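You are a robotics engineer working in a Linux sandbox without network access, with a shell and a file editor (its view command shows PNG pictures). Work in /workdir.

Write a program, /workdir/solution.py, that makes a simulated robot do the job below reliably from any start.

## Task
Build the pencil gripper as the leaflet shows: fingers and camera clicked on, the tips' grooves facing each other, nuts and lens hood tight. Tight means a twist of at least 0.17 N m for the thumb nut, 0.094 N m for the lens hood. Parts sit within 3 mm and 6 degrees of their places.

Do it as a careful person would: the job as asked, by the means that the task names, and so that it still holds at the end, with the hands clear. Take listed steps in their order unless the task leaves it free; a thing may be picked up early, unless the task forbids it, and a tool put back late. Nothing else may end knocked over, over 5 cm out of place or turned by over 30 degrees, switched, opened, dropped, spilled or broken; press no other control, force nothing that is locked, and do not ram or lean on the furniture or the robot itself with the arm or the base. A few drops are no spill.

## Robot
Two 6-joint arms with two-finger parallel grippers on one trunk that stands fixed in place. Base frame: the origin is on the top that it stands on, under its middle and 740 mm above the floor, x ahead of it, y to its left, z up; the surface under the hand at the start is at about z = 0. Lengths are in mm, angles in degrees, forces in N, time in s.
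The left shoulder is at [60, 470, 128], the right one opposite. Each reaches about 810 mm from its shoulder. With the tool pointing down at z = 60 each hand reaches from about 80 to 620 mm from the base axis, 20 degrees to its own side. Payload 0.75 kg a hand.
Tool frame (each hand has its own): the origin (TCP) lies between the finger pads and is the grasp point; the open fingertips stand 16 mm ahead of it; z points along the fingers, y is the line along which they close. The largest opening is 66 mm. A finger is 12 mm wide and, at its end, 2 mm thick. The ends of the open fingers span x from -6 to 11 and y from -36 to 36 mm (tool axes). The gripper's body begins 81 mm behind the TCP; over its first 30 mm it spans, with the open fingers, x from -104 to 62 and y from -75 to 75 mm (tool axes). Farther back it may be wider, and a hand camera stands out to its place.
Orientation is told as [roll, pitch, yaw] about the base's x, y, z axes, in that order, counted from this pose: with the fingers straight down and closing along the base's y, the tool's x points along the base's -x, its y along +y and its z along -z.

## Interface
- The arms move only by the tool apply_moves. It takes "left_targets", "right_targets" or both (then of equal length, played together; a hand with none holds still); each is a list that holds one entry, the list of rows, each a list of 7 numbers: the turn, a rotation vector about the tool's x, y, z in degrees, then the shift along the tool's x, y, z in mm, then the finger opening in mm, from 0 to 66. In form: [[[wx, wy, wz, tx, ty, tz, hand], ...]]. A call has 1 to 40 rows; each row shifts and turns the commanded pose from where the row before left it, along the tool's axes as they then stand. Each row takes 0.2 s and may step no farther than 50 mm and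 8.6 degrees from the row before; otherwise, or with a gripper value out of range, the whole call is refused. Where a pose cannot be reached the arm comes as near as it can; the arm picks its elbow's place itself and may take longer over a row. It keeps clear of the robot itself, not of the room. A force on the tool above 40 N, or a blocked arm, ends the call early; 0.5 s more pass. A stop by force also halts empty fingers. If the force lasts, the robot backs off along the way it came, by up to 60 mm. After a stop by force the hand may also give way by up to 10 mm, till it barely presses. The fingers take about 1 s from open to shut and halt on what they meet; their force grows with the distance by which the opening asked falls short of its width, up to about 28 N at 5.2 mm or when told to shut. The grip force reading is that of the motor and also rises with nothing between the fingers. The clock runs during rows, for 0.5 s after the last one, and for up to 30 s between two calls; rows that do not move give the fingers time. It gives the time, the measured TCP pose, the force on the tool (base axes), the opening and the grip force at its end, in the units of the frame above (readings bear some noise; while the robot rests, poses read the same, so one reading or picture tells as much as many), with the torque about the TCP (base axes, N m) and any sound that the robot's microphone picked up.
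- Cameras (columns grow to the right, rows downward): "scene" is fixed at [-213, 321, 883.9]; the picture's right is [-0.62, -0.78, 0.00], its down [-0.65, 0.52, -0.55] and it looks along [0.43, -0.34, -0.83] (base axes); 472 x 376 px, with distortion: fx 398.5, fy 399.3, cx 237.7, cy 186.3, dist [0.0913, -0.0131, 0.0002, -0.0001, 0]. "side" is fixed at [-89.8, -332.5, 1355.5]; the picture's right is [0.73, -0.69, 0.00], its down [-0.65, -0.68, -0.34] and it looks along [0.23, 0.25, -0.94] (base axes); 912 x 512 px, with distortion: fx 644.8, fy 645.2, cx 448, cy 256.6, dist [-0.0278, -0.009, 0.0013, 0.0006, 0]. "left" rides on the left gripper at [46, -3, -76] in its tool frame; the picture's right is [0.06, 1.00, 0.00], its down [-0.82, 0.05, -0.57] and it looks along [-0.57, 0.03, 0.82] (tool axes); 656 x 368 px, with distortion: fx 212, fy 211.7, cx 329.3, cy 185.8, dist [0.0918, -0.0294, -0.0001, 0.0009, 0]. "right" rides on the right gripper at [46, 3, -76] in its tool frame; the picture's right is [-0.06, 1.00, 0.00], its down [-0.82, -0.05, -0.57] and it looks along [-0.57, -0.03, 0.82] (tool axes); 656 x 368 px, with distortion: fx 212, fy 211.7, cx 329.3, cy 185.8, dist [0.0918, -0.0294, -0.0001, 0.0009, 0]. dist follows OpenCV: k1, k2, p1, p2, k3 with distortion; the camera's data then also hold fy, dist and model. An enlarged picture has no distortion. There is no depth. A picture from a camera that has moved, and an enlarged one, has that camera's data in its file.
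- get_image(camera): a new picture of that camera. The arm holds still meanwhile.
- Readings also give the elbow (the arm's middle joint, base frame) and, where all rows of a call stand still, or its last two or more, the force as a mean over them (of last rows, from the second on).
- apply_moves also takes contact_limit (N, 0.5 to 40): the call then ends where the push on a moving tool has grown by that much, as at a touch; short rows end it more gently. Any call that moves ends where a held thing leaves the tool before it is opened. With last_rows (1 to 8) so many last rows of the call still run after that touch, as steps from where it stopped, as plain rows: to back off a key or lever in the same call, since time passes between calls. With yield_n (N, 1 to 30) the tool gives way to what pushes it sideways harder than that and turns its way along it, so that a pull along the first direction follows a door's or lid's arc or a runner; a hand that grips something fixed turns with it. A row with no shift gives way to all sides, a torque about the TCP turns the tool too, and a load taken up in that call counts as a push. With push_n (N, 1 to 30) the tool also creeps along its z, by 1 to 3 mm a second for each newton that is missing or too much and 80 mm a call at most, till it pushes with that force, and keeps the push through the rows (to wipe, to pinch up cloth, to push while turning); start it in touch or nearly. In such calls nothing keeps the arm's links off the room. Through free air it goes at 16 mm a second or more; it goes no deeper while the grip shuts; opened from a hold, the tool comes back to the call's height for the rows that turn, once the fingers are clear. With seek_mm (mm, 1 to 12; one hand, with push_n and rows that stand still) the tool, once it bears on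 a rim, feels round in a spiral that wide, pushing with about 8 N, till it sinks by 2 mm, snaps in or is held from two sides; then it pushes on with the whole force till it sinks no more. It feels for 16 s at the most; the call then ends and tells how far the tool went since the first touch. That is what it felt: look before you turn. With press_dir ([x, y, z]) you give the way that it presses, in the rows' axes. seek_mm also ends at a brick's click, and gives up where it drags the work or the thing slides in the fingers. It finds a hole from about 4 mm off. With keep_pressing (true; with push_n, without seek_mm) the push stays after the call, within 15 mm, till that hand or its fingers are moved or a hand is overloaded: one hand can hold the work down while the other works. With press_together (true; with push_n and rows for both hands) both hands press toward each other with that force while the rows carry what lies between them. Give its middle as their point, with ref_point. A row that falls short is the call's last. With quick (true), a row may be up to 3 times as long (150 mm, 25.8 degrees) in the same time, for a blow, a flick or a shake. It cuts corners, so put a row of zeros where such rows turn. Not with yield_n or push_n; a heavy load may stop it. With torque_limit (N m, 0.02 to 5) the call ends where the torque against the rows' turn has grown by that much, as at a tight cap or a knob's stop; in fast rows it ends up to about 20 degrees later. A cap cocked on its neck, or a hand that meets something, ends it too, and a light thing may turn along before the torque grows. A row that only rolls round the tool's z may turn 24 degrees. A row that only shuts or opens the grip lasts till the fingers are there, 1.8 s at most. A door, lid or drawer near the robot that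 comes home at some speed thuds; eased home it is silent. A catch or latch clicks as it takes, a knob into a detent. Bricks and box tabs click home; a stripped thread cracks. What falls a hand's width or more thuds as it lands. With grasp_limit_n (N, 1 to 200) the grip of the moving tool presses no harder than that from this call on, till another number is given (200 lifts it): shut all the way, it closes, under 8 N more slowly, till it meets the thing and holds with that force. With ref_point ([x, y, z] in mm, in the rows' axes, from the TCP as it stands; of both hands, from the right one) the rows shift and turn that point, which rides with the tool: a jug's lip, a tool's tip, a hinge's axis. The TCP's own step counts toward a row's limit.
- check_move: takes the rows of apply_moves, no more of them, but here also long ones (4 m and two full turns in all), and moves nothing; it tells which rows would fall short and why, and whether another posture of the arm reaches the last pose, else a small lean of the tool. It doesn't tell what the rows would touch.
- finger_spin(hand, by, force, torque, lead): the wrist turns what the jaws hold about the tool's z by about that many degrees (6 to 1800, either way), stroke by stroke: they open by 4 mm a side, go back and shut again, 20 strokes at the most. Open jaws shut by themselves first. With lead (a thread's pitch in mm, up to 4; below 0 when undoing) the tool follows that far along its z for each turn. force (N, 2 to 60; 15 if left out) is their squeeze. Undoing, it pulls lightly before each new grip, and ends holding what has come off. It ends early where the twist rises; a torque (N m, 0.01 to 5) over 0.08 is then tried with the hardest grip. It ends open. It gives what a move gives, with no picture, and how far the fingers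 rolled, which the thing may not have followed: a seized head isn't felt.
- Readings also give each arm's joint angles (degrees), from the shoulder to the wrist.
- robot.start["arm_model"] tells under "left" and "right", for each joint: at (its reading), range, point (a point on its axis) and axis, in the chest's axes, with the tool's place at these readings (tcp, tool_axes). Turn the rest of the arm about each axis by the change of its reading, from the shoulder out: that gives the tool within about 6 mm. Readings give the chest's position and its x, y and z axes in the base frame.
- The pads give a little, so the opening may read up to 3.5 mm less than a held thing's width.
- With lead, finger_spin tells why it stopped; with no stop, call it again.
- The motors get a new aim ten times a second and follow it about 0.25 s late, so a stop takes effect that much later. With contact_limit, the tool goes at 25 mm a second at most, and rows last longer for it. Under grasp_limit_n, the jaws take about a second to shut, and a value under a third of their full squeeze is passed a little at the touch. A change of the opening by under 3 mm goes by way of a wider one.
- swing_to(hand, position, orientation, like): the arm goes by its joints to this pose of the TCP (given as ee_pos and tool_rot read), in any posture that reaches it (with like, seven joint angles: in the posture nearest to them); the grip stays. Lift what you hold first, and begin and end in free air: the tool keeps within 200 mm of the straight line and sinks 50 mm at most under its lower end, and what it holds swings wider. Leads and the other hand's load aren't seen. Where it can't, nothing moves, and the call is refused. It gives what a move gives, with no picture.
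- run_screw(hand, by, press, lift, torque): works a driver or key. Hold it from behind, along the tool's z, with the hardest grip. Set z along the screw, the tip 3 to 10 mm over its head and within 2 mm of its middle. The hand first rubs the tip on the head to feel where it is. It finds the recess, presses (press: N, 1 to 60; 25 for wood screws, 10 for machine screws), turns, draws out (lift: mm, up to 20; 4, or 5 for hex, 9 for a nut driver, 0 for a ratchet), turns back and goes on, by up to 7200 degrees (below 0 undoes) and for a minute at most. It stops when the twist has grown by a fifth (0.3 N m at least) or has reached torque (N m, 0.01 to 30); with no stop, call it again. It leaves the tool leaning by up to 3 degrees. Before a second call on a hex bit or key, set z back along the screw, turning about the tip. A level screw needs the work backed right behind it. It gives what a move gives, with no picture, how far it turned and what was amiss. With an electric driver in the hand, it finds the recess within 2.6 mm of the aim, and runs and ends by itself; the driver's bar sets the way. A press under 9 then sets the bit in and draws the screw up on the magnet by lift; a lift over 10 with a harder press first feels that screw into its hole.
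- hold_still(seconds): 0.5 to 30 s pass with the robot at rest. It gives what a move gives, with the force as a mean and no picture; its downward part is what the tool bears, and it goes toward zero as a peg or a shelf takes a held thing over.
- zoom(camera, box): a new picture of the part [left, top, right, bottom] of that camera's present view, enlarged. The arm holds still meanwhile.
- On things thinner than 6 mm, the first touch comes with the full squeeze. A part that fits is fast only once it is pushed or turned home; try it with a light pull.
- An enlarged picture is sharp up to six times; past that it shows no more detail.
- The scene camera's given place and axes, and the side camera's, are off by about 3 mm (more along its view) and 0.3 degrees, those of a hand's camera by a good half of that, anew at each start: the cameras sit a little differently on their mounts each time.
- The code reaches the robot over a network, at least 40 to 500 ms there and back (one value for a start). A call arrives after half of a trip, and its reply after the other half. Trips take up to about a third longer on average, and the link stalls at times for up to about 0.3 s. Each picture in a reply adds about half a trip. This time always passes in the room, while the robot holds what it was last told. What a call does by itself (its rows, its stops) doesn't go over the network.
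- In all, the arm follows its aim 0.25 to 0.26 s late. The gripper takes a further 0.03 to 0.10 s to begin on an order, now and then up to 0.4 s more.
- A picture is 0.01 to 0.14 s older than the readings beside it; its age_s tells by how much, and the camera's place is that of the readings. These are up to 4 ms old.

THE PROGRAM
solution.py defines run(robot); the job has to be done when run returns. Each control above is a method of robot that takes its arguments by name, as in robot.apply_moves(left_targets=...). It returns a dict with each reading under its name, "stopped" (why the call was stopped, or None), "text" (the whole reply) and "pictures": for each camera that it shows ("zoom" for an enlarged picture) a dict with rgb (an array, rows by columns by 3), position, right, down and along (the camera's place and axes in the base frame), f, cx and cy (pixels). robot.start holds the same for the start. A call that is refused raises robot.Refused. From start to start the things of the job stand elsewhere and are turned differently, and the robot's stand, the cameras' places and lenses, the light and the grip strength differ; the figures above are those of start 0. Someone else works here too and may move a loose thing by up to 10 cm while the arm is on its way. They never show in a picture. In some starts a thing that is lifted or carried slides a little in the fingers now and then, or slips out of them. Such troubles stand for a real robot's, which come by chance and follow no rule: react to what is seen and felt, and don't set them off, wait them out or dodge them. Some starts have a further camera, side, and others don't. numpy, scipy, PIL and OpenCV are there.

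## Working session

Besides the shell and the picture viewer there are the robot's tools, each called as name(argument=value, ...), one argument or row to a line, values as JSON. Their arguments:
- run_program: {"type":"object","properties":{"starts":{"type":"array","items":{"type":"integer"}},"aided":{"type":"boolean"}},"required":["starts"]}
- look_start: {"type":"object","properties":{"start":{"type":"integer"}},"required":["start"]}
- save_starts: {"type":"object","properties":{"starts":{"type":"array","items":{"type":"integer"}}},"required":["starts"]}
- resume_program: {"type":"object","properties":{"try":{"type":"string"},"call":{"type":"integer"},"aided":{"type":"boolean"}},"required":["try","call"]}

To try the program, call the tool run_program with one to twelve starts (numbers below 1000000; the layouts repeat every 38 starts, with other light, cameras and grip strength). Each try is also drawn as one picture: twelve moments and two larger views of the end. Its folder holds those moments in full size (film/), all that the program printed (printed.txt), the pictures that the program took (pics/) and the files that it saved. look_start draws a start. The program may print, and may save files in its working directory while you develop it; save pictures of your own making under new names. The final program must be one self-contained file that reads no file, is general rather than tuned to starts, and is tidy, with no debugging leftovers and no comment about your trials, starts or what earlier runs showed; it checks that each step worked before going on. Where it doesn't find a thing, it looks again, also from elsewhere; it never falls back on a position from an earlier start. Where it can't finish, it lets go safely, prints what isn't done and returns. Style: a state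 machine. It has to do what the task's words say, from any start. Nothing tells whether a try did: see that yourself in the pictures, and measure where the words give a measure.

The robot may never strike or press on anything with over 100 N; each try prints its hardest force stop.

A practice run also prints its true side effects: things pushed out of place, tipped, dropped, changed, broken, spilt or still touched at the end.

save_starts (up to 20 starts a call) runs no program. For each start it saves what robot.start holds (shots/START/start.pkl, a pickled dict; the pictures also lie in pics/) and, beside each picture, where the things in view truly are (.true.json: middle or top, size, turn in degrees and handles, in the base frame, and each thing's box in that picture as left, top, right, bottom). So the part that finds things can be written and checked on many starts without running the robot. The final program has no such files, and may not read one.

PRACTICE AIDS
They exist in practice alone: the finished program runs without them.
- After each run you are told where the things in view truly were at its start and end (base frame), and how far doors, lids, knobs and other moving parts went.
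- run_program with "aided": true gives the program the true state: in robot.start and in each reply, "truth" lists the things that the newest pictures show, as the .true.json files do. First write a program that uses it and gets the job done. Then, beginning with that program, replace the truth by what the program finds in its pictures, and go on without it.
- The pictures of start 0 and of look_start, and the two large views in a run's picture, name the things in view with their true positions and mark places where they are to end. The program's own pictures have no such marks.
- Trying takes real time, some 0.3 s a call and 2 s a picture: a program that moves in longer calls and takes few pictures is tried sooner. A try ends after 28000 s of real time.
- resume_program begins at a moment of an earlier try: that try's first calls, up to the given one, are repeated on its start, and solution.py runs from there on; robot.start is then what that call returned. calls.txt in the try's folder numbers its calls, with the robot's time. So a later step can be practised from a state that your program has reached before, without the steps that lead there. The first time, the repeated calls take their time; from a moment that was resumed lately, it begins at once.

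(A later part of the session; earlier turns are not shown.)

```bash
cd /workdir/dev; sed -n 1,75p ../runs/035_start47/trace.txt | cut -c1-200; echo ...; tail -60 ../runs/035_start47/trace.txt | cut -c1-200 | grep -v swing
```

```text
[1033] == choose 18 cpu 1
[1033] == approach 18 cpu 2
[1033]    plan right lens hood [ 119. -255.    0.] tilt 0 cost 7.2 lean 8 w 21.8 open 35.8 29.8  yaw 74 
[1034]      apply r 34 [ 119.9 -249.7   65.8] lag [-0.06  0.03  0.19  0.12  0.02 -0.08] F [-0.3  0.7  4. ]  Mz -0.02 w 65.8 g 0.0 
[1035]      swing r 0 [ 120.2 -249.9   65.9] lag [ 0.03 -1.49 -0.31  0.04  0.11  0.06] F [ 1.6  3.9 -2.7]  Mz -0.03 w 65.8 g 0.1 
[1036]   fit right lens hood q 0.83 n 812 f 668 moved [-0.1   0.25 -0.49  0.06 -0.07 -0.05] 
[1037] == grasp 18 cpu 3
[1037]    plan right lens hood [ 119. -255.    0.] tilt 0 cost 6.7 lean 8 w 21.8 open 35.8 29.8  yaw 74 
[1038]      apply r 5 [ 119.6 -252.2   59.9] lag [-0.21  0.16 -0.08  0.12 -0.1  -0.15] F [-0.6  0.8  3.7]  Mz 0.03 w 35.9 g 0.0 
[1039]      apply r 8 [ 119.8 -250.8   24.5] lag [-0.25  0.38  0.23  0.11 -0.6  -0.3 ] F [1.1 0.1 4.4]  Mz 0.01 w 35.9 g 0.0 
[1040]      apply r 3 [ 119.6 -250.7   19.9] lag [-0.21  0.22 -0.32 -0.1  -0.28  0.07] F [-0.6 -2.3  3. ]  Mz -0.02 w 35.9 g 0.0 
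[1041]      apply r 1 [ 118.9 -250.8   20. ] lag [-0.02 -1.36 -0.29 -0.23 -0.09 -0.  ] F [ 1.5  2.3 -5.7]  Mz 0.02 w 35.9 g 0.1 
[1042]      apply r 3 [ 119.1 -250.4   20.7] lag [-0.06 -1.22 -0.28 -0.14 -0.08 -0.23] F [ 2.   4.  -1.5]  Mz -0.07 w 20.8 g 32.4 
[1043]      apply r 5 [ 119.6 -247.7   49.4] lag [ 0.   -1.54 -0.44 -0.12 -0.09  0.18] F [-0.3  0.2 -6.1] h 28.6 Mz -0.02 w 20.8 g 32.7 
[1043] == review 18 cpu 3
[1044]   fit right lens hood q 0.77 n 987 f 579 moved [ 0.38 -0.   -0.1  -0.04 -0.44  0.01] 
[1044] == carry 18 cpu 4
[1045]      apply r 33 [370.9   3.1 135.5] lag [ 0.07 -2.66  0.12  0.04 -0.37  0.08] F [ 7.3 11.7  2.2] h 114.9 Mz -0.03 w 20.8 g 33.1 
[1046]      swing r 0 [370.8   3.  136. ] lag [-0.02 -1.4   0.07 -0.01 -0.39  0.06] F [ -7.5 -10.9  -4.8] h 115.4 Mz 0.04 w 20.8 g 33.3 
[1047]   fit right lens hood q 0.78 n 352 f 212 moved [ 0.1   0.04 -0.67 -0.09  0.3   0.02] 
[1047]   fit right base q 0.86 n 651 f 212 moved [ 0.25  0.68  0.17  0.05 -0.02  0.02] 
[1047]   fit right slotted cover q 0.77 n 191 f 212 moved [ 0.03  0.38 -0.34  0.06  0.    0.01] 
[1047]   fit right camera q 0.88 n 170 f 212 moved [-0.11 -0.12  0.37 -0.08  0.06  0.19] 
[1047] == align 18 cpu 5
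[1048]      apply r 4 [370.7   4.4 130.3] lag [-0.33 -2.75  0.99  0.28 -0.84 -0.02] F [ 6.9 14.1  2.4] h 109.7 Mz -0.03 w 20.8 g 33.1 
[1049]      apply r 3 [371.9   3.2 123.5] lag [ 0.   -2.8   0.22  0.07 -0.29  0.22] F [ 9.3 15.1  2.6] h 102.9 Mz -0.03 w 20.8 g 32.9 
[1050]      apply r 3 [371.4   3.8 124.1] lag [-0.01 -2.92 -0.    0.07 -0.2   0.27] F [ 0.7  1.2 -3.3] h 103.5 Mz -0.02 w 20.8 g 33.1 
[1051]   fit right lens hood q 0.66 n 1094 f 647 moved [ 0.08  0.06 -0.09  0.14  0.13  0.02] 
[1051]   fit right base q 0.71 n 1662 f 647 moved [-0.   -0.43 -0.26  0.   -0.02 -0.01] 
[1051]   fit right slotted cover q 0.61 n 414 f 647 moved [ 0.12  0.02 -0.1   0.05  0.   -0.01] 
[1051]   fit right camera q 0.89 n 649 f 647 moved [ 0.08 -0.11  0.67 -0.28 -0.05 -0.11] 
[1052]      apply r 3 [371.1   2.5 122.5] lag [ 0.01 -1.2  -0.7   0.01  0.28 -0.05] F [3.7 6.6 2.3] h 101.9 Mz -0.06 w 20.8 g 33.3 
[1053]      apply r 3 [371.4   4.5 122.7] lag [-0.04 -3.02 -0.18  0.07 -0.13 -0.04] F [ 4.7  7.4 -1. ] h 102.1 Mz -0.02 w 20.8 g 32.7 
[1054]      apply r 3 [370.9   3.3 123.1] lag [ 0.   -2.95 -0.36 -0.12  0.26  0.02] F [ 4.   6.2 -2.1] h 102.5 Mz 0.01 w 20.8 g 33.3 
[1055]   fit right lens hood q 0.70 n 1094 f 647 moved [ 0.03  0.03 -0.09  0.12  0.09  0.01] 
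[1055]   fit right base q 0.70 n 1608 f 647 moved [ 0.05 -0.1  -0.41  0.02 -0.02  0.  ] 
[1055]   fit right slotted cover q 0.62 n 420 f 647 moved [ 0.13  0.24 -0.05 -0.01  0.02  0.  ] 
[1055]   fit right camera q 0.87 n 650 f 647 moved [ 0.08  0.09  0.52 -0.28  0.03 -0.1 ] 
[1056]      apply r 3 [370.3   3.7 116.5] lag [-0.14  0.04 -0.06  0.19 -0.13 -0.05] F [-1.8 -3.9  4.9] h 95.9 Mz 0.01 w 20.8 g 32.7 
[1056] == insert 18 cpu 8
[1056]    part vs seat [ 0.87 -0.1   3.38  0.68  0.27 -0.31] in hand [ 0.11  0.04 -1.21  0.02 -0.19  0.01]
[1056] == press 18 cpu 8
[1056]    part vs seat [ 0.87 -0.1   3.38  0.68  0.27 -0.31] in hand [ 0.11  0.04 -1.21  0.02 -0.19  0.01]
[1057]      apply r 5 [371.1   3.  116.3] lag [-0.16 -2.56  0.58  0.08 -0.69 -0.26] F [ 7.2 13.2  4.8] h 95.7 Mz -0.1 w 20.8 g 33.2 
[1057] == start_thread 18 cpu 8
[1057]    part vs seat [ 0.12  0.25  3.19 -0.23  0.14 -0.28] in hand [ 0.11  0.04 -1.21  0.02 -0.19  0.01]
[1058]      apply r 3 [371.4   3.2 116.6] lag [ 0.    0.18 -0.18  0.01  0.04  0.05] F [-4.1 -6.2  4.3] h 96.0 Mz 0.01 w 20.8 g 32.6 
[1059]      apply r 3 [371.1   3.2 111. ] lag [-0.02 -0.39 -0.16 -0.    0.04  0.02] F [-2.5 -4.1  1.6] h 90.4 Mz 0.01 w 29.8 g 0.0 
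[1060]      apply r 5 [378.4   4.8 111.7] lag [-0.03 -0.59  0.54  0.1   0.15 -0.09] F [-0.4  0.   1.9]  Mz -0.02 w 29.8 g 0.1 
[1060] == run_down 18 cpu 8
[1061]      apply r 1 [377.5   3.2 110.7] lag [-0.   -1.69  0.72  0.07 -0.48 -0.  ] F [-1.4 -1.2 -1. ]  Mz 0.0 w 29.8 g 0.1 
[1062]      apply r 3 [377.5   3.1 110.7] lag [ 0.   -1.68  0.71  0.07 -0.5  -0.  ] F [-0.7 -0.3 -0.8]  Mz 0.03 w 29.8 g 0.0 
[1063]      apply r 3 [377.5   2.9 109.8] lag [ 0.02 -1.49  0.18  0.05 -0.16 -0.02] F [2.8 3.1 1.5]  Mz -0.04 w 29.8 g 0.6 
[1064]      apply r 3 [375.7   2.4 111.4] lag [ 0.02 -3.2   0.22  0.14 -0.23  0.05] F [ 6.2  8.9 -0.8]  Mz -0.03 w 29.8 g 0.0 
[1065]      apply r 1 [376.2   3.2 113.1] lag [-0.02 -2.19  1.55  0.09 -0.99  0.03] F [ -6.8 -10.2  -2.5]  Mz 0.0 w 29.8 g 0.1 
[1066]      apply r 3 [376.7   4.1 115.7] lag [-0.02 -2.2   2.07  0.06 -1.05  0.03] F [-1.6 -2.5 -0.5]  Mz 0.03 w 29.8 g 0.2 
[1067]      apply r 3 [376.3   3.6 114.3] lag [-0.03 -1.98  1.37  0.07 -0.76  0.03] F [0.7 0.8 1.4]  Mz 0.01 w 19.9 g 33.0 
[1068]      apply r 1 [376.    3.4 114.4] lag [-0.05  0.5   0.65  0.09 -0.37  0.02] F [ 0.3 -0.7 11. ]  Mz 0.01 w 19.9 g 32.8 
[1069]      apply r 7 [376.5   3.8 113.7] lag [-0.05  0.32  0.87  0.1  -0.36  0.6 ] F [ 6.5  9.5 19.1]  Mz 0.0 w 19.9 g 33.2 {'torque_limit': 0.08}
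[1070]      apply r 1 [376.7   4.3 113.9] lag [-0.05 -1.98  1.77  0.09 -0.82  0.13] F [-3.6 -4.7  0.5]  Mz 0.01 w 19.9 g 32.9 
[1071]      apply r 3 [376.4   3.7 113.9] lag [-0.06 -2.08  1.95  0.12 -1.14  0.13] F [-3.2 -5.  -0.4]  Mz -0.01 w 30.0 g 0.0 
[1072]      apply r 4 [376.1   2.1 110.2] lag [-0.   -1.36 -0.15  0.19 -0.08 -0.26] F [2.9 4.  1.1]  Mz -0.02 w 30.0 g 0.0 
[1073]      apply r 3 [375.6   3.4 110.8] lag [-0.   -3.33  0.13  0.03 -0.46  0.04] F [ 5.1  7.3 -0.8]  Mz 0.0 w 30.0 g 0.0 
[1074]      apply r 1 [376.4   3.9 111.4] lag [ 0.04 -2.22  1.31  0.03 -0.83  0.05] F [ -6.1 -10.1  -2.1]  Mz -0.01 w 30.0 g 0.1 
[1075]      apply r 3 [376.8   5.2 115.5] lag [ 0.   -2.27  2.2   0.01 -1.1   0.03] F [-2.7 -4.1 -1.1]  Mz 0.0 w 30.0 g 0.2 
[1076]      apply r 3 [376.6   4.9 114. ] lag [ 0.   -2.15  1.69  0.02 -0.85  0.03] F [-1.  -1.4  1.8]  Mz 0.03 w 20.8 g 32.7 
[1077]      apply r 1 [376.6   4.8 113.9] lag [-0.01 -0.23  2.37  0.09 -1.33  0.04] F [-2.4 -6.  11.7]  Mz 0.02 w 20.8 g 33.2 
[1078]      apply r 7 [376.4   4.  112.8] lag [ 0.    0.64  0.47  0.1  -0.27  0.25] F [-6.3 -8.3  9.3]  Mz 0.04 w 20.8 g 33.0 {'torque_limit': 0.08}
[1079]      apply r 1 [376.2   3.8 112.5] lag [-0.   -1.24 -0.25  0.09  0.13  0.11] F [6.3 8.4 6.5]  Mz 0.0 w 20.7 g 33.4 
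[1080]      apply r 3 [376.1   3.4 110.5] lag [ 0.02 -1.36 -0.4   0.09  0.14  0.15] F [-0.8 -0.7 -0.1]  Mz -0.01 w 29.7 g 0.1 
[1081]      apply r 4 [376.1   3.3 110.8] lag [ 0.02 -1.08 -0.89  0.1   0.47 -0.33] F [6.3 9.9 2.2]  Mz 0.01 w 29.7 g 0.2 
[1082]      apply r 3 [377.1   4.5 113.7] lag [ 0.02 -4.04  1.91  0.   -1.09  0.11] F [-1.7 -1.4 -4.2]  Mz 0.0 w 29.7 g 0.1 
[1083]      apply r 3 [376.4   3.3 115.1] lag [ 0.01 -1.59  0.25  0.18 -0.14  0.04] F [ 0.  -0.6 -1.3]  Mz -0.03 w 29.7 g 0.2 
[1084]      apply r 1 [377.1   4.3 118.2] lag [ 0.02 -1.59  0.57  0.01 -0.26  0.03] F [4.8 6.9 2. ]  Mz -0.01 w 29.7 g 0.0 
[1085]      apply r 3 [376.1   2.8 114.2] lag [ 0.02 -1.48 -0.43  0.01 -0.07  0.04] F [-3.5 -5.  -2.4]  Mz 0.0 w 29.7 g 0.1 
...
[1271]      apply r 3 [330.5 -11.8 158.1] lag [-0.07 -1.54 -0.07  0.01 -0.62 -0.03] F [-3.7 -5.1 -2.5]  Mz 0.0 w 25.3 g 0.0 
[1272]      apply r 3 [331.  -11.2 158.4] lag [-0.06 -1.52 -0.03  0.   -0.41 -0.03] F [-0.2  0.  -0.2]  Mz 0.02 w 15.3 g 0.0 
[1273]      apply r 3 [331.3 -10.6 158.4] lag [-0.06 -1.52 -0.04 -0.   -0.21 -0.03] F [0.4 1.2 0.6]  Mz 0.04 w 25.3 g 0.1 
[1274]      apply r 9 [332.1  -9.8 200.1] lag [-0.07 -0.3  -0.68  0.09  0.25  0.12] F [ -8.2 -13.3  -5.9]  Mz 0.01 w 25.3 g 0.0 
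[1274] == choose 19 cpu 12
[1274] == true_up 19 cpu 12
[1275]      apply r 26 [ 376.4 -441.   289.8] lag [-0.07 -1.67 -0.22  0.11  0.01 -0.29] F [8.2 1.2 4.9]  Mz -0.02 w 25.3 g 0.0 
[1277]      apply l 22 [308.2  30.9 248.9] lag [-0.11  0.02 -1.29 -0.17  0.22 -0.19] F [-4.6 11.  -5.4]  Mz -0.01 w 66.0 g 0.2 
[1279]   fit left base q 0.97 n 294 f 795 moved [ 0.02  0.05  0.02  0.01 -0.   -0.03] 
[1279]   proof 0.80
[1279]   fit left grooved tip q 0.81 n 846 f 795 moved [-0.03  0.1   0.21 -0.34 -0.02  0.04] 
[1279]    EXAMINED grooved tip True [ 0.44  1.38  0.01 -0.94  0.44 -0.17]
[1280]      apply l 22 [378.9 438.9 287.7] lag [-0.28  0.08 -0.64  0.03  0.06 -0.12] F [-7.1  0.6 -5.9]  Mz -0.01 w 66.0 g 0.1 
[1282]      apply r 24 [310.4 -20.8 247.1] lag [ 0.22 -0.17 -0.84 -0.39  0.26  0.03] F [ -4.7 -12.1  -6.2]  Mz 0.11 w 66.0 g 0.1 
[1284]   fit right base q 0.98 n 294 f 767 moved [-0.02 -0.06 -0.07 -0.02  0.01 -0.01] 
[1284]   proof 0.79
[1284]   fit right grooved tip q 0.78 n 936 f 767 moved [-2.01  0.38  0.31  0.44 -0.81 -0.64] 
[1284]    EXAMINED grooved tip True [ 2.22  0.12 -0.01  0.61 -0.23 -1.05]
[1285]      apply r 18 [331.3 -11.8 183.2] lag [-0.09 -3.47  1.28 -0.13 -0.96 -0.08] F [ 8.8 15.6  4.5]  Mz 0.0 w 25.3 g 0.1 
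[1287]      apply r 5 [331.8 -13.6 174.4] lag [ 0.04 -2.8   0.33 -0.09 -0.44  0.08] F [ 7.5 12.7  2.8]  Mz 0.0 w 25.3 g 0.0 
[1288]      apply r 3 [330.5 -14.2 169.8] lag [-0.03 -0.42 -0.06  0.2  -0.22 -0.14] F [-4.2 -6.2 -1.7]  Mz -0.05 w 25.3 g 0.1 
[1289]      apply r 3 [332.6 -12.7 174.9] lag [ 0.12 -3.36  1.06 -0.13 -1.14  0.11] F [-0.9 -0.7 -4.4]  Mz 0.02 w 25.3 g 0.1 
[1290]      apply r 3 [330.5 -13.5 171.7] lag [-0.02 -0.35 -0.    0.08 -0.25 -0.15] F [-6.  -8.9 -2.8]  Mz -0.03 w 25.3 g 0.1 
[1291]      apply r 6 [331.8 -13.9 159.1] lag [ 0.24 -2.88  0.19 -0.21 -0.45  0.02] F [10.1 16.8  3. ]  Mz 0.04 w 25.3 g 0.0 
[1292]      apply r 3 [330.  -12.9 157.2] lag [-0.05 -0.17 -0.54 -0.07 -0.03 -0.06] F [2.4 4.1 3.8]  Mz 0.01 w 25.3 g 0.1 
[1293]      apply r 3 [330.8 -13.8 155.6] lag [ 0.02 -1.57 -0.59 -0.26 -0.05 -0.08] F [3.3 5.1 1.6]  Mz 0.01 w 25.3 g 0.0 
[1294]      apply r 3 [331.  -13.6 161.1] lag [-0.01 -2.16 -1.13 -0.09  0.34 -0.04] F [ 9.8 15.3  3.6]  Mz 0.03 w 25.3 g 0.0 
[1295]      apply r 3 [329.4 -14.2 159.3] lag [-0.18  0.13 -0.6   0.24  0.06 -0.21] F [1.7 2.2 2.8]  Mz 0.03 w 25.3 g 0.1 
[1296]      apply r 3 [330.6 -13.3 155.5] lag [-0.06  0.02 -0.89 -0.16  0.34 -0.04] F [2.  3.1 3.8]  Mz 0.03 w 25.3 g 0.0 
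[1297]      apply r 3 [330.  -14.7 158.2] lag [ 0.01 -2.73 -0.29 -0.07 -0.22 -0.09] F [ 4.2  7.  -0.8]  Mz 0.0 w 25.3 g 0.1 
[1298]      apply r 3 [330.2 -14.7 160.1] lag [ 0.02 -2.4  -0.52 -0.05  0.08 -0.05] F [ 4.7  8.  -0.1]  Mz 0.01 w 15.3 g 0.2 
[1299]      apply r 3 [330.1 -14.8 160.3] lag [ 0.01 -2.39 -0.49 -0.03  0.02 -0.05] F [2.7 4.2 1.6]  Mz 0.02 w 25.3 g 0.1 
[1300]      apply r 9 [330.3 -14.5 204.4] lag [-0.02 -0.21 -0.62 -0.05 -0.01 -0.11] F [ -9.  -14.7  -6.1]  Mz 0.02 w 25.3 g 0.1 
[1300] == choose 19 cpu 15
[1300] == true_up 19 cpu 15
[1301]      apply r 24 [ 376.4 -440.6  289.2] lag [-0.23 -1.59 -0.17  0.31  0.26 -0.25] F [8.6 1.2 3.8]  Mz -0.01 w 25.3 g 0.0 
[1303]      apply l 22 [311.6  31.  249.8] lag [ 0.2  -0.1  -0.84 -0.33  0.06  0.31] F [-4.1 11.5 -5.6]  Mz -0.09 w 66.0 g 0.0 
[1305]   fit left base q 0.94 n 408 f 789 moved [ 0.13  0.04 -0.14 -0.   -0.03 -0.02] 
[1305]   proof 0.79
[1305]   fit left grooved tip q 0.78 n 846 f 789 moved [ 0.05 -0.11  0.19 -0.09 -0.04 -0.07] 
[1305]    EXAMINED grooved tip True [ 0.5   1.38  0.   -0.99  0.42 -0.23]
[1306]      apply l 22 [379.7 439.6 286.6] lag [-0.38  0.04 -0.73  0.28  0.18 -0.51] F [-7.2  0.4 -5.5]  Mz 0.01 w 66.0 g 0.0 
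[1308]      apply r 23 [310.  -22.1 247.8] lag [ 0.15 -0.6  -0.08 -0.34 -0.37  0.13] F [ -4.9 -11.7  -6.1]  Mz 0.06 w 65.2 g 0.0 
[1310]   fit right base q 0.98 n 306 f 769 moved [ 0.08 -0.03  0.09 -0.   -0.02 -0.01] 
[1310]   proof 0.79
[1310]   fit right grooved tip q 0.80 n 936 f 769 moved [-2.14  0.1   0.11  0.28  0.47 -0.43] 
[1310]    EXAMINED grooved tip True [ 0.17  0.17 -0.    0.78  0.03 -1.38]
[1310] == finish 19 cpu 17
[1311]      apply r 23 [ 375.9 -440.3  288.2] lag [-0.34 -1.37 -0.54  0.34  0.28 -0.18] F [4.8 1.2 0.3]  Mz -0.06 w 65.2 g 0.1 
[1312] == report 19 cpu 17
```

```bash
cd /workdir/dev; grep -vE 'swing|fit ' ../runs/036_start32/trace.txt | sed -n '/== align 16/,/== release 16/p;/== align 17/,/== release 17/p;/== carry 18/,/== run_down 18/p' | cut -c1-200; grep -E '==|EXAM' ../runs/036_start32/trace.txt | tail -22 | cut -c1-200
```

```text
[952] == align 16 cpu 5
[953]      apply r 4 [371.5  -0.7  89.7] lag [ 0.16 -3.32  0.68 -0.08 -0.43  0.34] F [10.4 18.   2.5] h 45.2 Mz -0.04 w 17.8 g 33.4 
[954]      apply r 3 [370.7   0.6  93.7] lag [ 0.01 -2.52 -0.76  0.11  0.39  0.07] F [ 5.2  9.  -1. ] h 49.3 Mz 0.0 w 17.8 g 32.8 
[955]      apply r 3 [371.4  -0.8  94.5] lag [ 0.06 -1.39 -0.21  0.06  0.02  0.15] F [-3.2 -5.  -2.2] h 50.0 Mz 0.0 w 17.8 g 32.9 
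[956]      apply r 3 [371.7   1.4  97.5] lag [ 0.02 -1.46  0.35  0.18 -0.5   0.12] F [ -7.2 -11.8  -3.2] h 53.1 Mz 0.03 w 17.8 g 32.7 
[957]      apply r 3 [371.   -0.   88.4] lag [ 0.05 -1.13  0.66  0.02 -0.58  0.14] F [ -7.7 -12.9  -2.4] h 44.0 Mz 0.03 w 17.8 g 33.1 
[958]      apply r 3 [371.2   1.1  91.2] lag [ 0.01 -3.16  0.14  0.19 -0.35  0.15] F [-1.1 -2.  -4.5] h 46.7 Mz 0.03 w 17.8 g 32.6 
[959]      apply r 3 [370.5   0.4  90.5] lag [ 0.02 -3.56  1.15  0.03 -0.95  0.14] F [11.5 18.6  2. ] h 46.0 Mz -0.02 w 17.8 g 33.2 
[961]      apply r 3 [370.8   0.4  95.2] lag [ 0.06 -2.82 -0.32 -0.    0.08  0.13] F [ 9.4 15.4  1. ] h 50.9 Mz -0.03 w 17.8 g 32.6 
[963]      apply r 3 [369.8  -0.4  83.8] lag [ 0.01  0.55 -2.1   0.02  1.19  0.16] F [1.6 2.8 3.2] h 39.7 Mz 0.0 w 17.8 g 33.0 
[963] == insert 16 cpu 6
[963]    part vs seat [ 0.42  0.15 11.7   0.51 -0.3  -0.13] in hand [ 0.2  -0.03  0.84  0.09 -0.04 -0.02]
[964]      apply r 6 [369.9  -0.8  75.9] lag [ 0.03 -2.69  0.02  0.04 -0.18 -0.17] F [ 9.5 16.4  1.4] h 31.8 Mz -0.08 w 17.8 g 33.2 
[965]      apply r 6 [369.5  -0.9  72.2] lag [ 0.    0.25  0.27  0.04 -0.59 -0.08] F [-2.6 -3.8  9.4] h 28.1 Mz -0.05 w 17.8 g 33.0 
[965] == press 16 cpu 6
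[965]    part vs seat [ 0.35  0.05  0.11 -0.23  0.17  0.07] in hand [ 0.2  -0.03  0.84  0.09 -0.04 -0.02]
[966]      apply r 5 [370.2  -0.3  72.3] lag [-0.    0.25 -1.12  0.1  -0.56  0.13] F [ -8.9 -14.7   3.7] h 28.2 Mz 0.02 w 17.8 g 33.1 
[966] == release 16 cpu 6
[986] == align 17 cpu 9
[987]      apply r 4 [362.9  -0.1 109.6] lag [-0.11 -3.08  0.56 -0.05 -0.82 -0.17] F [ 8.7 17.4  2. ] h 82.3 Mz -0.09 w 26.9 g 32.6 
[988]      apply r 3 [365.3   1.  108.6] lag [ 0.04 -1.59 -0.53 -0.21 -0.1   0.12] F [5.3 9.6 1.6] h 81.4 Mz 0.03 w 26.9 g 32.8 
[989]      apply r 3 [364.5   0.3 108.1] lag [ 0.03 -1.59 -0.36 -0.1   0.23  0.06] F [ 1.7  3.5 -0.6] h 80.9 Mz 0.07 w 26.9 g 32.5 
[990]      apply r 3 [364.6   0.2 108.2] lag [ 0.03 -1.59 -0.26 -0.29 -0.1   0.06] F [-0.8 -0.6 -1.5] h 81.0 Mz 0.02 w 26.9 g 32.8 
[992]      apply r 3 [364.6   0.3 108.7] lag [ 0.03 -1.58 -0.22 -0.35 -0.14  0.06] F [-1.8 -2.7 -2.3] h 81.5 Mz 0.03 w 26.9 g 32.6 
[993]      apply r 3 [365.2   0.1 107.3] lag [ 0.   -1.59 -0.58 -0.17  0.25  0.02] F [4.7 8.4 1.8] h 80.0 Mz -0.03 w 26.9 g 32.6 
[995]      apply r 3 [365.2  -0.6  99.2] lag [ 0.01 -0.39 -0.27  0.06 -0.17  0.06] F [-2.9 -5.4  0.3] h 71.9 Mz 0.02 w 26.9 g 33.4 
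[995] == insert 17 cpu 12
[995]    part vs seat [-0.13  0.97  3.38  0.89 -0.45 -0.28] in hand [-0.59  0.   -0.23  0.08  0.71 -0.11]
[996]      apply r 6 [365.3   0.3  96.5] lag [ 0.07 -2.84  0.89  0.09 -0.7   0.31] F [ 8.4 15.1  3.5] h 69.3 Mz -0.08 w 26.9 g 32.9 
[996] == press 17 cpu 12
[996]    part vs seat [-0.49 -0.5   0.73 -0.26  0.08 -0.01] in hand [-0.59  0.   -0.23  0.08  0.71 -0.11]
[997]      apply r 5 [365.   -0.   95.4] lag [ 0.11 -0.01  0.89 -0.28 -0.82  0.34] F [ 3.3  7.1 16. ] h 68.2 Mz -0.1 w 26.9 g 33.5  heard: snap
[997] == release 17 cpu 12
[1014] == carry 18 cpu 16
[1015]      apply r 39 [366.2  -1.4 132.8] lag [ 0.2  -2.95  0.17 -0.05 -0.31  0.26] F [ 8.6 16.2  3. ] h 112.5 Mz -0.03 w 20.6 g 33.1 
[1017] == align 18 cpu 16
[1018]      apply r 3 [364.5  -1.  124.7] lag [ 0.19 -2.85  0.18 -0.1  -0.5  -0.04] F [ 8.8 17.2  2.6] h 104.4 Mz -0.07 w 20.6 g 33.5 
[1019]      apply r 3 [365.1   0.1 124.8] lag [ 0.04 -1.53 -0.37 -0.05 -0.36  0.11] F [ 0.7  1.4 -0.8] h 104.5 Mz -0.03 w 20.6 g 33.3 
[1021]      apply r 3 [365.2   0.1 119. ] lag [ 0.05  0.12 -0.59 -0.03  0.17  0.07] F [1.  1.4 3.2] h 98.7 Mz 0.05 w 20.6 g 32.7 
[1022]      apply r 3 [365.    0.2 115.6] lag [ 0.03 -0.29 -0.39 -0.04  0.02  0.09] F [-3.1 -6.   0.7] h 95.3 Mz -0.02 w 20.6 g 32.7 
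[1022] == insert 18 cpu 18
[1022]    part vs seat [ 0.11 -0.14  2.81  0.61 -0.43  0.18] in hand [ 0.02 -0.09 -0.82  0.01 -0.12 -0.01]
[1022] == press 18 cpu 18
[1022]    part vs seat [ 0.11 -0.14  2.81  0.61 -0.43  0.18] in hand [ 0.02 -0.09 -0.82  0.01 -0.12 -0.01]
[1023]      apply r 5 [364.7  -0.1 115.4] lag [-0.03 -2.55  0.65 -0.02 -0.84  0.38] F [ 8.  15.1  4.8] h 95.1 Mz -0.05 w 20.6 g 33.4 
[1023] == start_thread 18 cpu 18
[1023]    part vs seat [ 0.2  -0.1   2.67 -0.11  0.21  0.11] in hand [ 0.02 -0.09 -0.82  0.01 -0.12 -0.01]
[1024]      apply r 3 [364.7  -0.2 115.3] lag [ 0.04 -0.09 -0.69 -0.02  0.27  0.  ] F [-0.4  0.1  4.7] h 95.1 Mz 0.01 w 20.6 g 32.6 
[1025]      apply r 3 [364.7  -0.2 115. ] lag [ 0.04 -0.11 -0.71 -0.02  0.27 -0.  ] F [0.9 2.2 3.6] h 94.7 Mz -0.08 w 29.4 g 0.0 
[1026]      apply r 4 [369.6  -1.7 112.7] lag [ 0.04  0.7  -2.83  0.14  1.42 -0.07] F [ -9.7 -16.   -4. ]  Mz 0.01 w 29.4 g 0.1 
[1026] == run_down 18 cpu 18
[1224] == choose 19 cpu 20
[1224] == true_up 19 cpu 20
[1230]    EXAMINED grooved tip True [-0.59  0.1   0.   -0.66 -0.16  0.09]
[1235]    EXAMINED grooved tip True [ 2.37  0.43  0.01  0.22  0.2  -0.9 ]
[1244] == choose 19 cpu 22
[1244] == true_up 19 cpu 22
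[1249]    EXAMINED grooved tip True [-0.77  0.1   0.   -0.84  0.13 -0.03]
[1254]    EXAMINED grooved tip True [ 1.41  0.24  0.02  0.53 -1.13 -0.25]
[1262] == choose 19 cpu 25
[1262] == true_up 19 cpu 25
[1267]    EXAMINED grooved tip True [-0.72  0.08  0.   -0.99  0.28 -0.02]
[1272]    EXAMINED grooved tip True [ 1.51  0.37 -0.    0.59 -1.62 -0.12]
[1280] == choose 19 cpu 28
[1280] == true_up 19 cpu 28
[1285]    EXAMINED grooved tip True [-0.64  0.09  0.   -1.09  0.34  0.02]
[1290]    EXAMINED grooved tip True [ 1.64  0.07  0.02  0.75 -0.58 -0.43]
[1301] == choose 19 cpu 30
[1301] == true_up 19 cpu 30
[1306]    EXAMINED grooved tip True [-0.86  0.08  0.   -1.08  0.35 -0.03]
[1311]    EXAMINED grooved tip True [ 0.95  0.48 -0.02  0.68 -0.34 -0.35]
[1311] == finish 19 cpu 33
[1313] == report 19 cpu 33
```

```bash
cd /workdir/dev; grep -E 'TRUTH|== (carry|verify|true_up)|EXAMINED' ../runs/033_start40/trace.txt | cut -c1-200; echo; grep -E 'TRUTH|== (carry|verify|true_up)|EXAMINED' ../runs/034_start47/trace.txt | head -40 | cut -c1-200; grep -E 'MOUNTED' ../runs/031_start32/trace.txt | tail -9 | cut -c1-120
```

```text
[684] == carry 12 cpu 3
[687]    TRUTH [('jaw', -1.0, 0), ('jaw', 1.0, 0), ('finger', 0.0, 30)]
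[687]    EXAMINED toothed jaw True [ 0.57  0.21  0.02 -0.27  0.09 -0.02]
[690]    TRUTH [('jaw', -1.0, 0), ('jaw', 1.0, 0), ('finger', 14.0, 0)]
[701] == verify 12 cpu 6
[704]    TRUTH [('jaw', -1.0, 0), ('jaw', 1.0, 0), ('finger', 16.0, 0)]
[717] == carry 13 cpu 8
[721]    TRUTH [('jaw', -1.0, 0), ('jaw', 1.0, 0), ('finger', 16.0, 0)]
[721]    EXAMINED toothed jaw True [ 0.46 -0.45  0.03  0.07 -0.16 -0.06]
[724]    TRUTH [('jaw', -1.0, 0), ('jaw', 1.0, 0), ('finger', 16.0, 0)]
[736] == verify 13 cpu 11
[739]    TRUTH [('jaw', -1.0, 0), ('jaw', 1.0, 0), ('finger', 16.0, 0)]
[751] == carry 14 cpu 13
[754]    TRUTH [('jaw', -1.0, 0), ('tip', -48.0, 14), ('jaw', 1.0, 0), ('finger', 16.0, 0)]
[754]    EXAMINED gripper finger True [ 0.35  0.19  0.01  0.04  0.07 -0.74]
[757]    TRUTH [('jaw', -1.0, 0), ('tip', 14.0, 1), ('jaw', 1.0, 0), ('finger', 16.0, 0)]
[767] == verify 14 cpu 15
[770]    TRUTH [('jaw', 0.0, 0), ('tip', 16.0, 0), ('jaw', 1.0, 0), ('finger', 16.0, 0)]
[781] == carry 15 cpu 17
[784]    TRUTH [('jaw', 0.0, 0), ('tip', 16.0, 0), ('jaw', 1.0, 0), ('tip', -23.0, 7), ('finger', 16.0, 0)]
[784]    EXAMINED gripper finger True [ 0.93 -0.4   0.04 -0.18 -0.18  0.07]
[787]    TRUTH [('jaw', 0.0, 0), ('tip', 16.0, 0), ('jaw', 1.0, 0), ('tip', -15.0, 0), ('finger', 16.0, 0)]
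[805] == verify 15 cpu 21
[808]    TRUTH [('jaw', 0.0, 0), ('tip', 16.0, 0), ('jaw', 1.0, 0), ('tip', -15.0, 0), ('finger', 16.0, 0)]
[819] == carry 16 cpu 23
[823]    TRUTH [('jaw', 0.0, 0), ('tip', 16.0, 0), ('jaw', 1.0, 0), ('tip', -15.0, 0), ('finger', 16.0, 0)]
[840] == verify 16 cpu 25
[843]    TRUTH [('jaw', 0.0, 0), ('tip', 16.0, 0), ('jaw', 1.0, 0), ('tip', -15.0, 0), ('finger', 16.0, 0)]
[854] == carry 17 cpu 27
[857]    TRUTH [('jaw', 0.0, 0), ('tip', 16.0, 0), ('jaw', 1.0, 0), ('tip', -15.0, 0), ('finger', 16.0, 0)]
[866] == verify 17 cpu 29
[869]    TRUTH [('jaw', 0.0, 0), ('tip', 16.0, 0), ('jaw', 1.0, 0), ('tip', -15.0, 0), ('finger', 16.0, 0)]
[880] == carry 18 cpu 32
[883]    TRUTH [('jaw', 0.0, 0), ('tip', 16.0, 0), ('jaw', 1.0, 0), ('tip', -15.0, 0), ('finger', 16.0, 0)]
[1108] == verify 18 cpu 34
[1111]    TRUTH [('jaw', 0.0, 0), ('tip', 16.0, 0), ('jaw', 1.0, 0), ('tip', -15.0, 0), ('finger', 16.0, 0)]
[1111] == true_up 19 cpu 35
[1116]    TRUTH [('jaw', 0.0, 0), ('tip', 16.0, 0), ('jaw', 1.0, 0), ('tip', -15.0, 0), ('finger', 16.0, 0)]
[1116]    EXAMINED grooved tip True [-0.29  0.33  0.02 -0.65  0.15 -0.3 ]
[1121]    TRUTH [('jaw', 0.0, 0), ('tip', 16.0, 0), ('jaw', 1.0, 0), ('tip', -15.0, 0), ('finger', 16.0, 0)]
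[1121]    EXAMINED grooved tip True [ 0.37 -0.07  0.02  0.57  0.15  0.48]

[789] == carry 12 cpu 5
[792]    TRUTH [('jaw', 1.0, 0), ('jaw', 0.0, 0)]
[792]    EXAMINED toothed jaw True [-0.3   0.23  0.01  0.45 -0.01  1.37]
[795]    TRUTH [('jaw', 1.0, 0), ('jaw', 0.0, 0)]
[805] == verify 12 cpu 7
[808]    TRUTH [('jaw', 1.0, 0), ('jaw', 1.0, 0)]
[819] == carry 13 cpu 10
[822]    TRUTH [('jaw', 1.0, 0), ('jaw', 1.0, 0), ('finger', 2.0, 30)]
[822]    EXAMINED toothed jaw True [ 1.02 -0.5   0.04  0.01 -0.12 -0.86]
[825]    TRUTH [('jaw', 1.0, 0), ('jaw', 1.0, 0), ('finger', -14.0, 0)]
[837] == verify 13 cpu 15
[840]    TRUTH [('jaw', 1.0, 0), ('jaw', 1.0, 0), ('finger', -15.0, 0)]
[851] == carry 14 cpu 18
[855]    TRUTH [('jaw', 1.0, 0), ('tip', -46.0, 14), ('jaw', 1.0, 0), ('finger', -15.0, 0)]
[855]    EXAMINED gripper finger True [-0.61  0.03  0.01  0.12 -0.04  1.05]
[858]    TRUTH [('jaw', 1.0, 0), ('tip', 14.0, 1), ('jaw', 1.0, 0), ('finger', -15.0, 0)]
[878] == verify 14 cpu 23
[881]    TRUTH [('jaw', 1.0, 0), ('tip', 17.0, 0), ('jaw', 1.0, 0), ('finger', -15.0, 0)]
[892] == carry 15 cpu 27
[895]    TRUTH [('jaw', 1.0, 0), ('tip', 17.0, 0), ('jaw', 1.0, 0), ('tip', -22.0, 13), ('finger', -15.0, 0)]
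[895]    EXAMINED gripper finger True [ 0.56 -0.11  0.03 -0.17 -0.13 -0.46]
[898]    TRUTH [('jaw', 1.0, 0), ('tip', 17.0, 0), ('jaw', 1.0, 0), ('tip', -16.0, 0), ('finger', -15.0, 0)]
[915] == verify 15 cpu 31
[918]    TRUTH [('jaw', 1.0, 0), ('tip', 17.0, 0), ('jaw', 1.0, 0), ('tip', -15.0, 0), ('finger', -15.0, 0)]
[930] == carry 16 cpu 33
[934]    TRUTH [('jaw', 1.0, 0), ('tip', 17.0, 0), ('jaw', 1.0, 0), ('tip', -15.0, 0), ('finger', -15.0, 0)]
[950] == verify 16 cpu 36
[953]    TRUTH [('jaw', 1.0, 0), ('tip', 17.0, 0), ('jaw', 1.0, 0), ('tip', -15.0, 0), ('finger', -15.0, 0)]
[964] == carry 17 cpu 38
[967]    TRUTH [('jaw', 1.0, 0), ('tip', 17.0, 0), ('jaw', 1.0, 0), ('tip', -15.0, 0), ('finger', -15.0, 0)]
[980] == verify 17 cpu 40
[983]    TRUTH [('jaw', 1.0, 0), ('tip', 17.0, 0), ('jaw', 1.0, 0), ('tip', -15.0, 0), ('finger', -15.0, 0)]
[994] == carry 18 cpu 44
[997]    TRUTH [('jaw', 1.0, 0), ('tip', 17.0, 0), ('jaw', 1.0, 0), ('tip', -15.0, 0), ('finger', -15.0, 0)]
[1014] == carry 18 cpu 48
[1017]    TRUTH [('jaw', 1.0, 0), ('tip', 17.0, 0), ('jaw', 1.0, 0), ('tip', -15.0, 0), ('finger', -15.0, 0)]
[1021] == carry 18 cpu 60
[1024]    TRUTH [('jaw', 1.0, 0), ('tip', 17.0, 0), ('jaw', 1.0, 0), ('tip', -15.0, 0), ('finger', -15.0, 0)]
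[651]    MOUNTED thumb nut [-0.04 -0.04 -0.01 -0.03 -0.47 -0.21] base [321.05   0.04   0.01] -90.29
[780]    MOUNTED thumb nut [ 0.09 -0.41  0.    0.2   0.18 -0.83] base [321.11  -0.31   0.01] -90.30
[818]    MOUNTED gripper finger [-0.92  0.08  0.    0.38  0.01  0.16] base [321.17  -0.31   0.01] -90.29
[854]    MOUNTED gripper finger [ 0.35 -0.19  0.04 -0.13  0.24 -0.3 ] base [321.17  -0.33   0.01] -90.29
[894]    MOUNTED grooved tip [-1.81  0.06  0.   -0.13 -0.9   0.29] base [321.18  -0.35   0.01] -90.29
[937]    MOUNTED grooved tip [ 0.24  0.56  0.02 -0.56  0.11 -1.06] base [321.19  -0.26   0.01] -90.29
[982]    MOUNTED camera post [-0.11  0.07  0.05 -0.06 -0.14  0.1 ] base [321.21  -0.25   0.01] -90.29
[1009]    MOUNTED camera [-0.37  0.14  0.01 -0.07 -0.02  0.14] base [321.22  -0.21   0.  ] -90.29
[1278]    MOUNTED lens hood [ 0.19 -0.06 -0.01  0.13  0.15  1.33] base [321.21  -0.22   0.  ] -90.29
```

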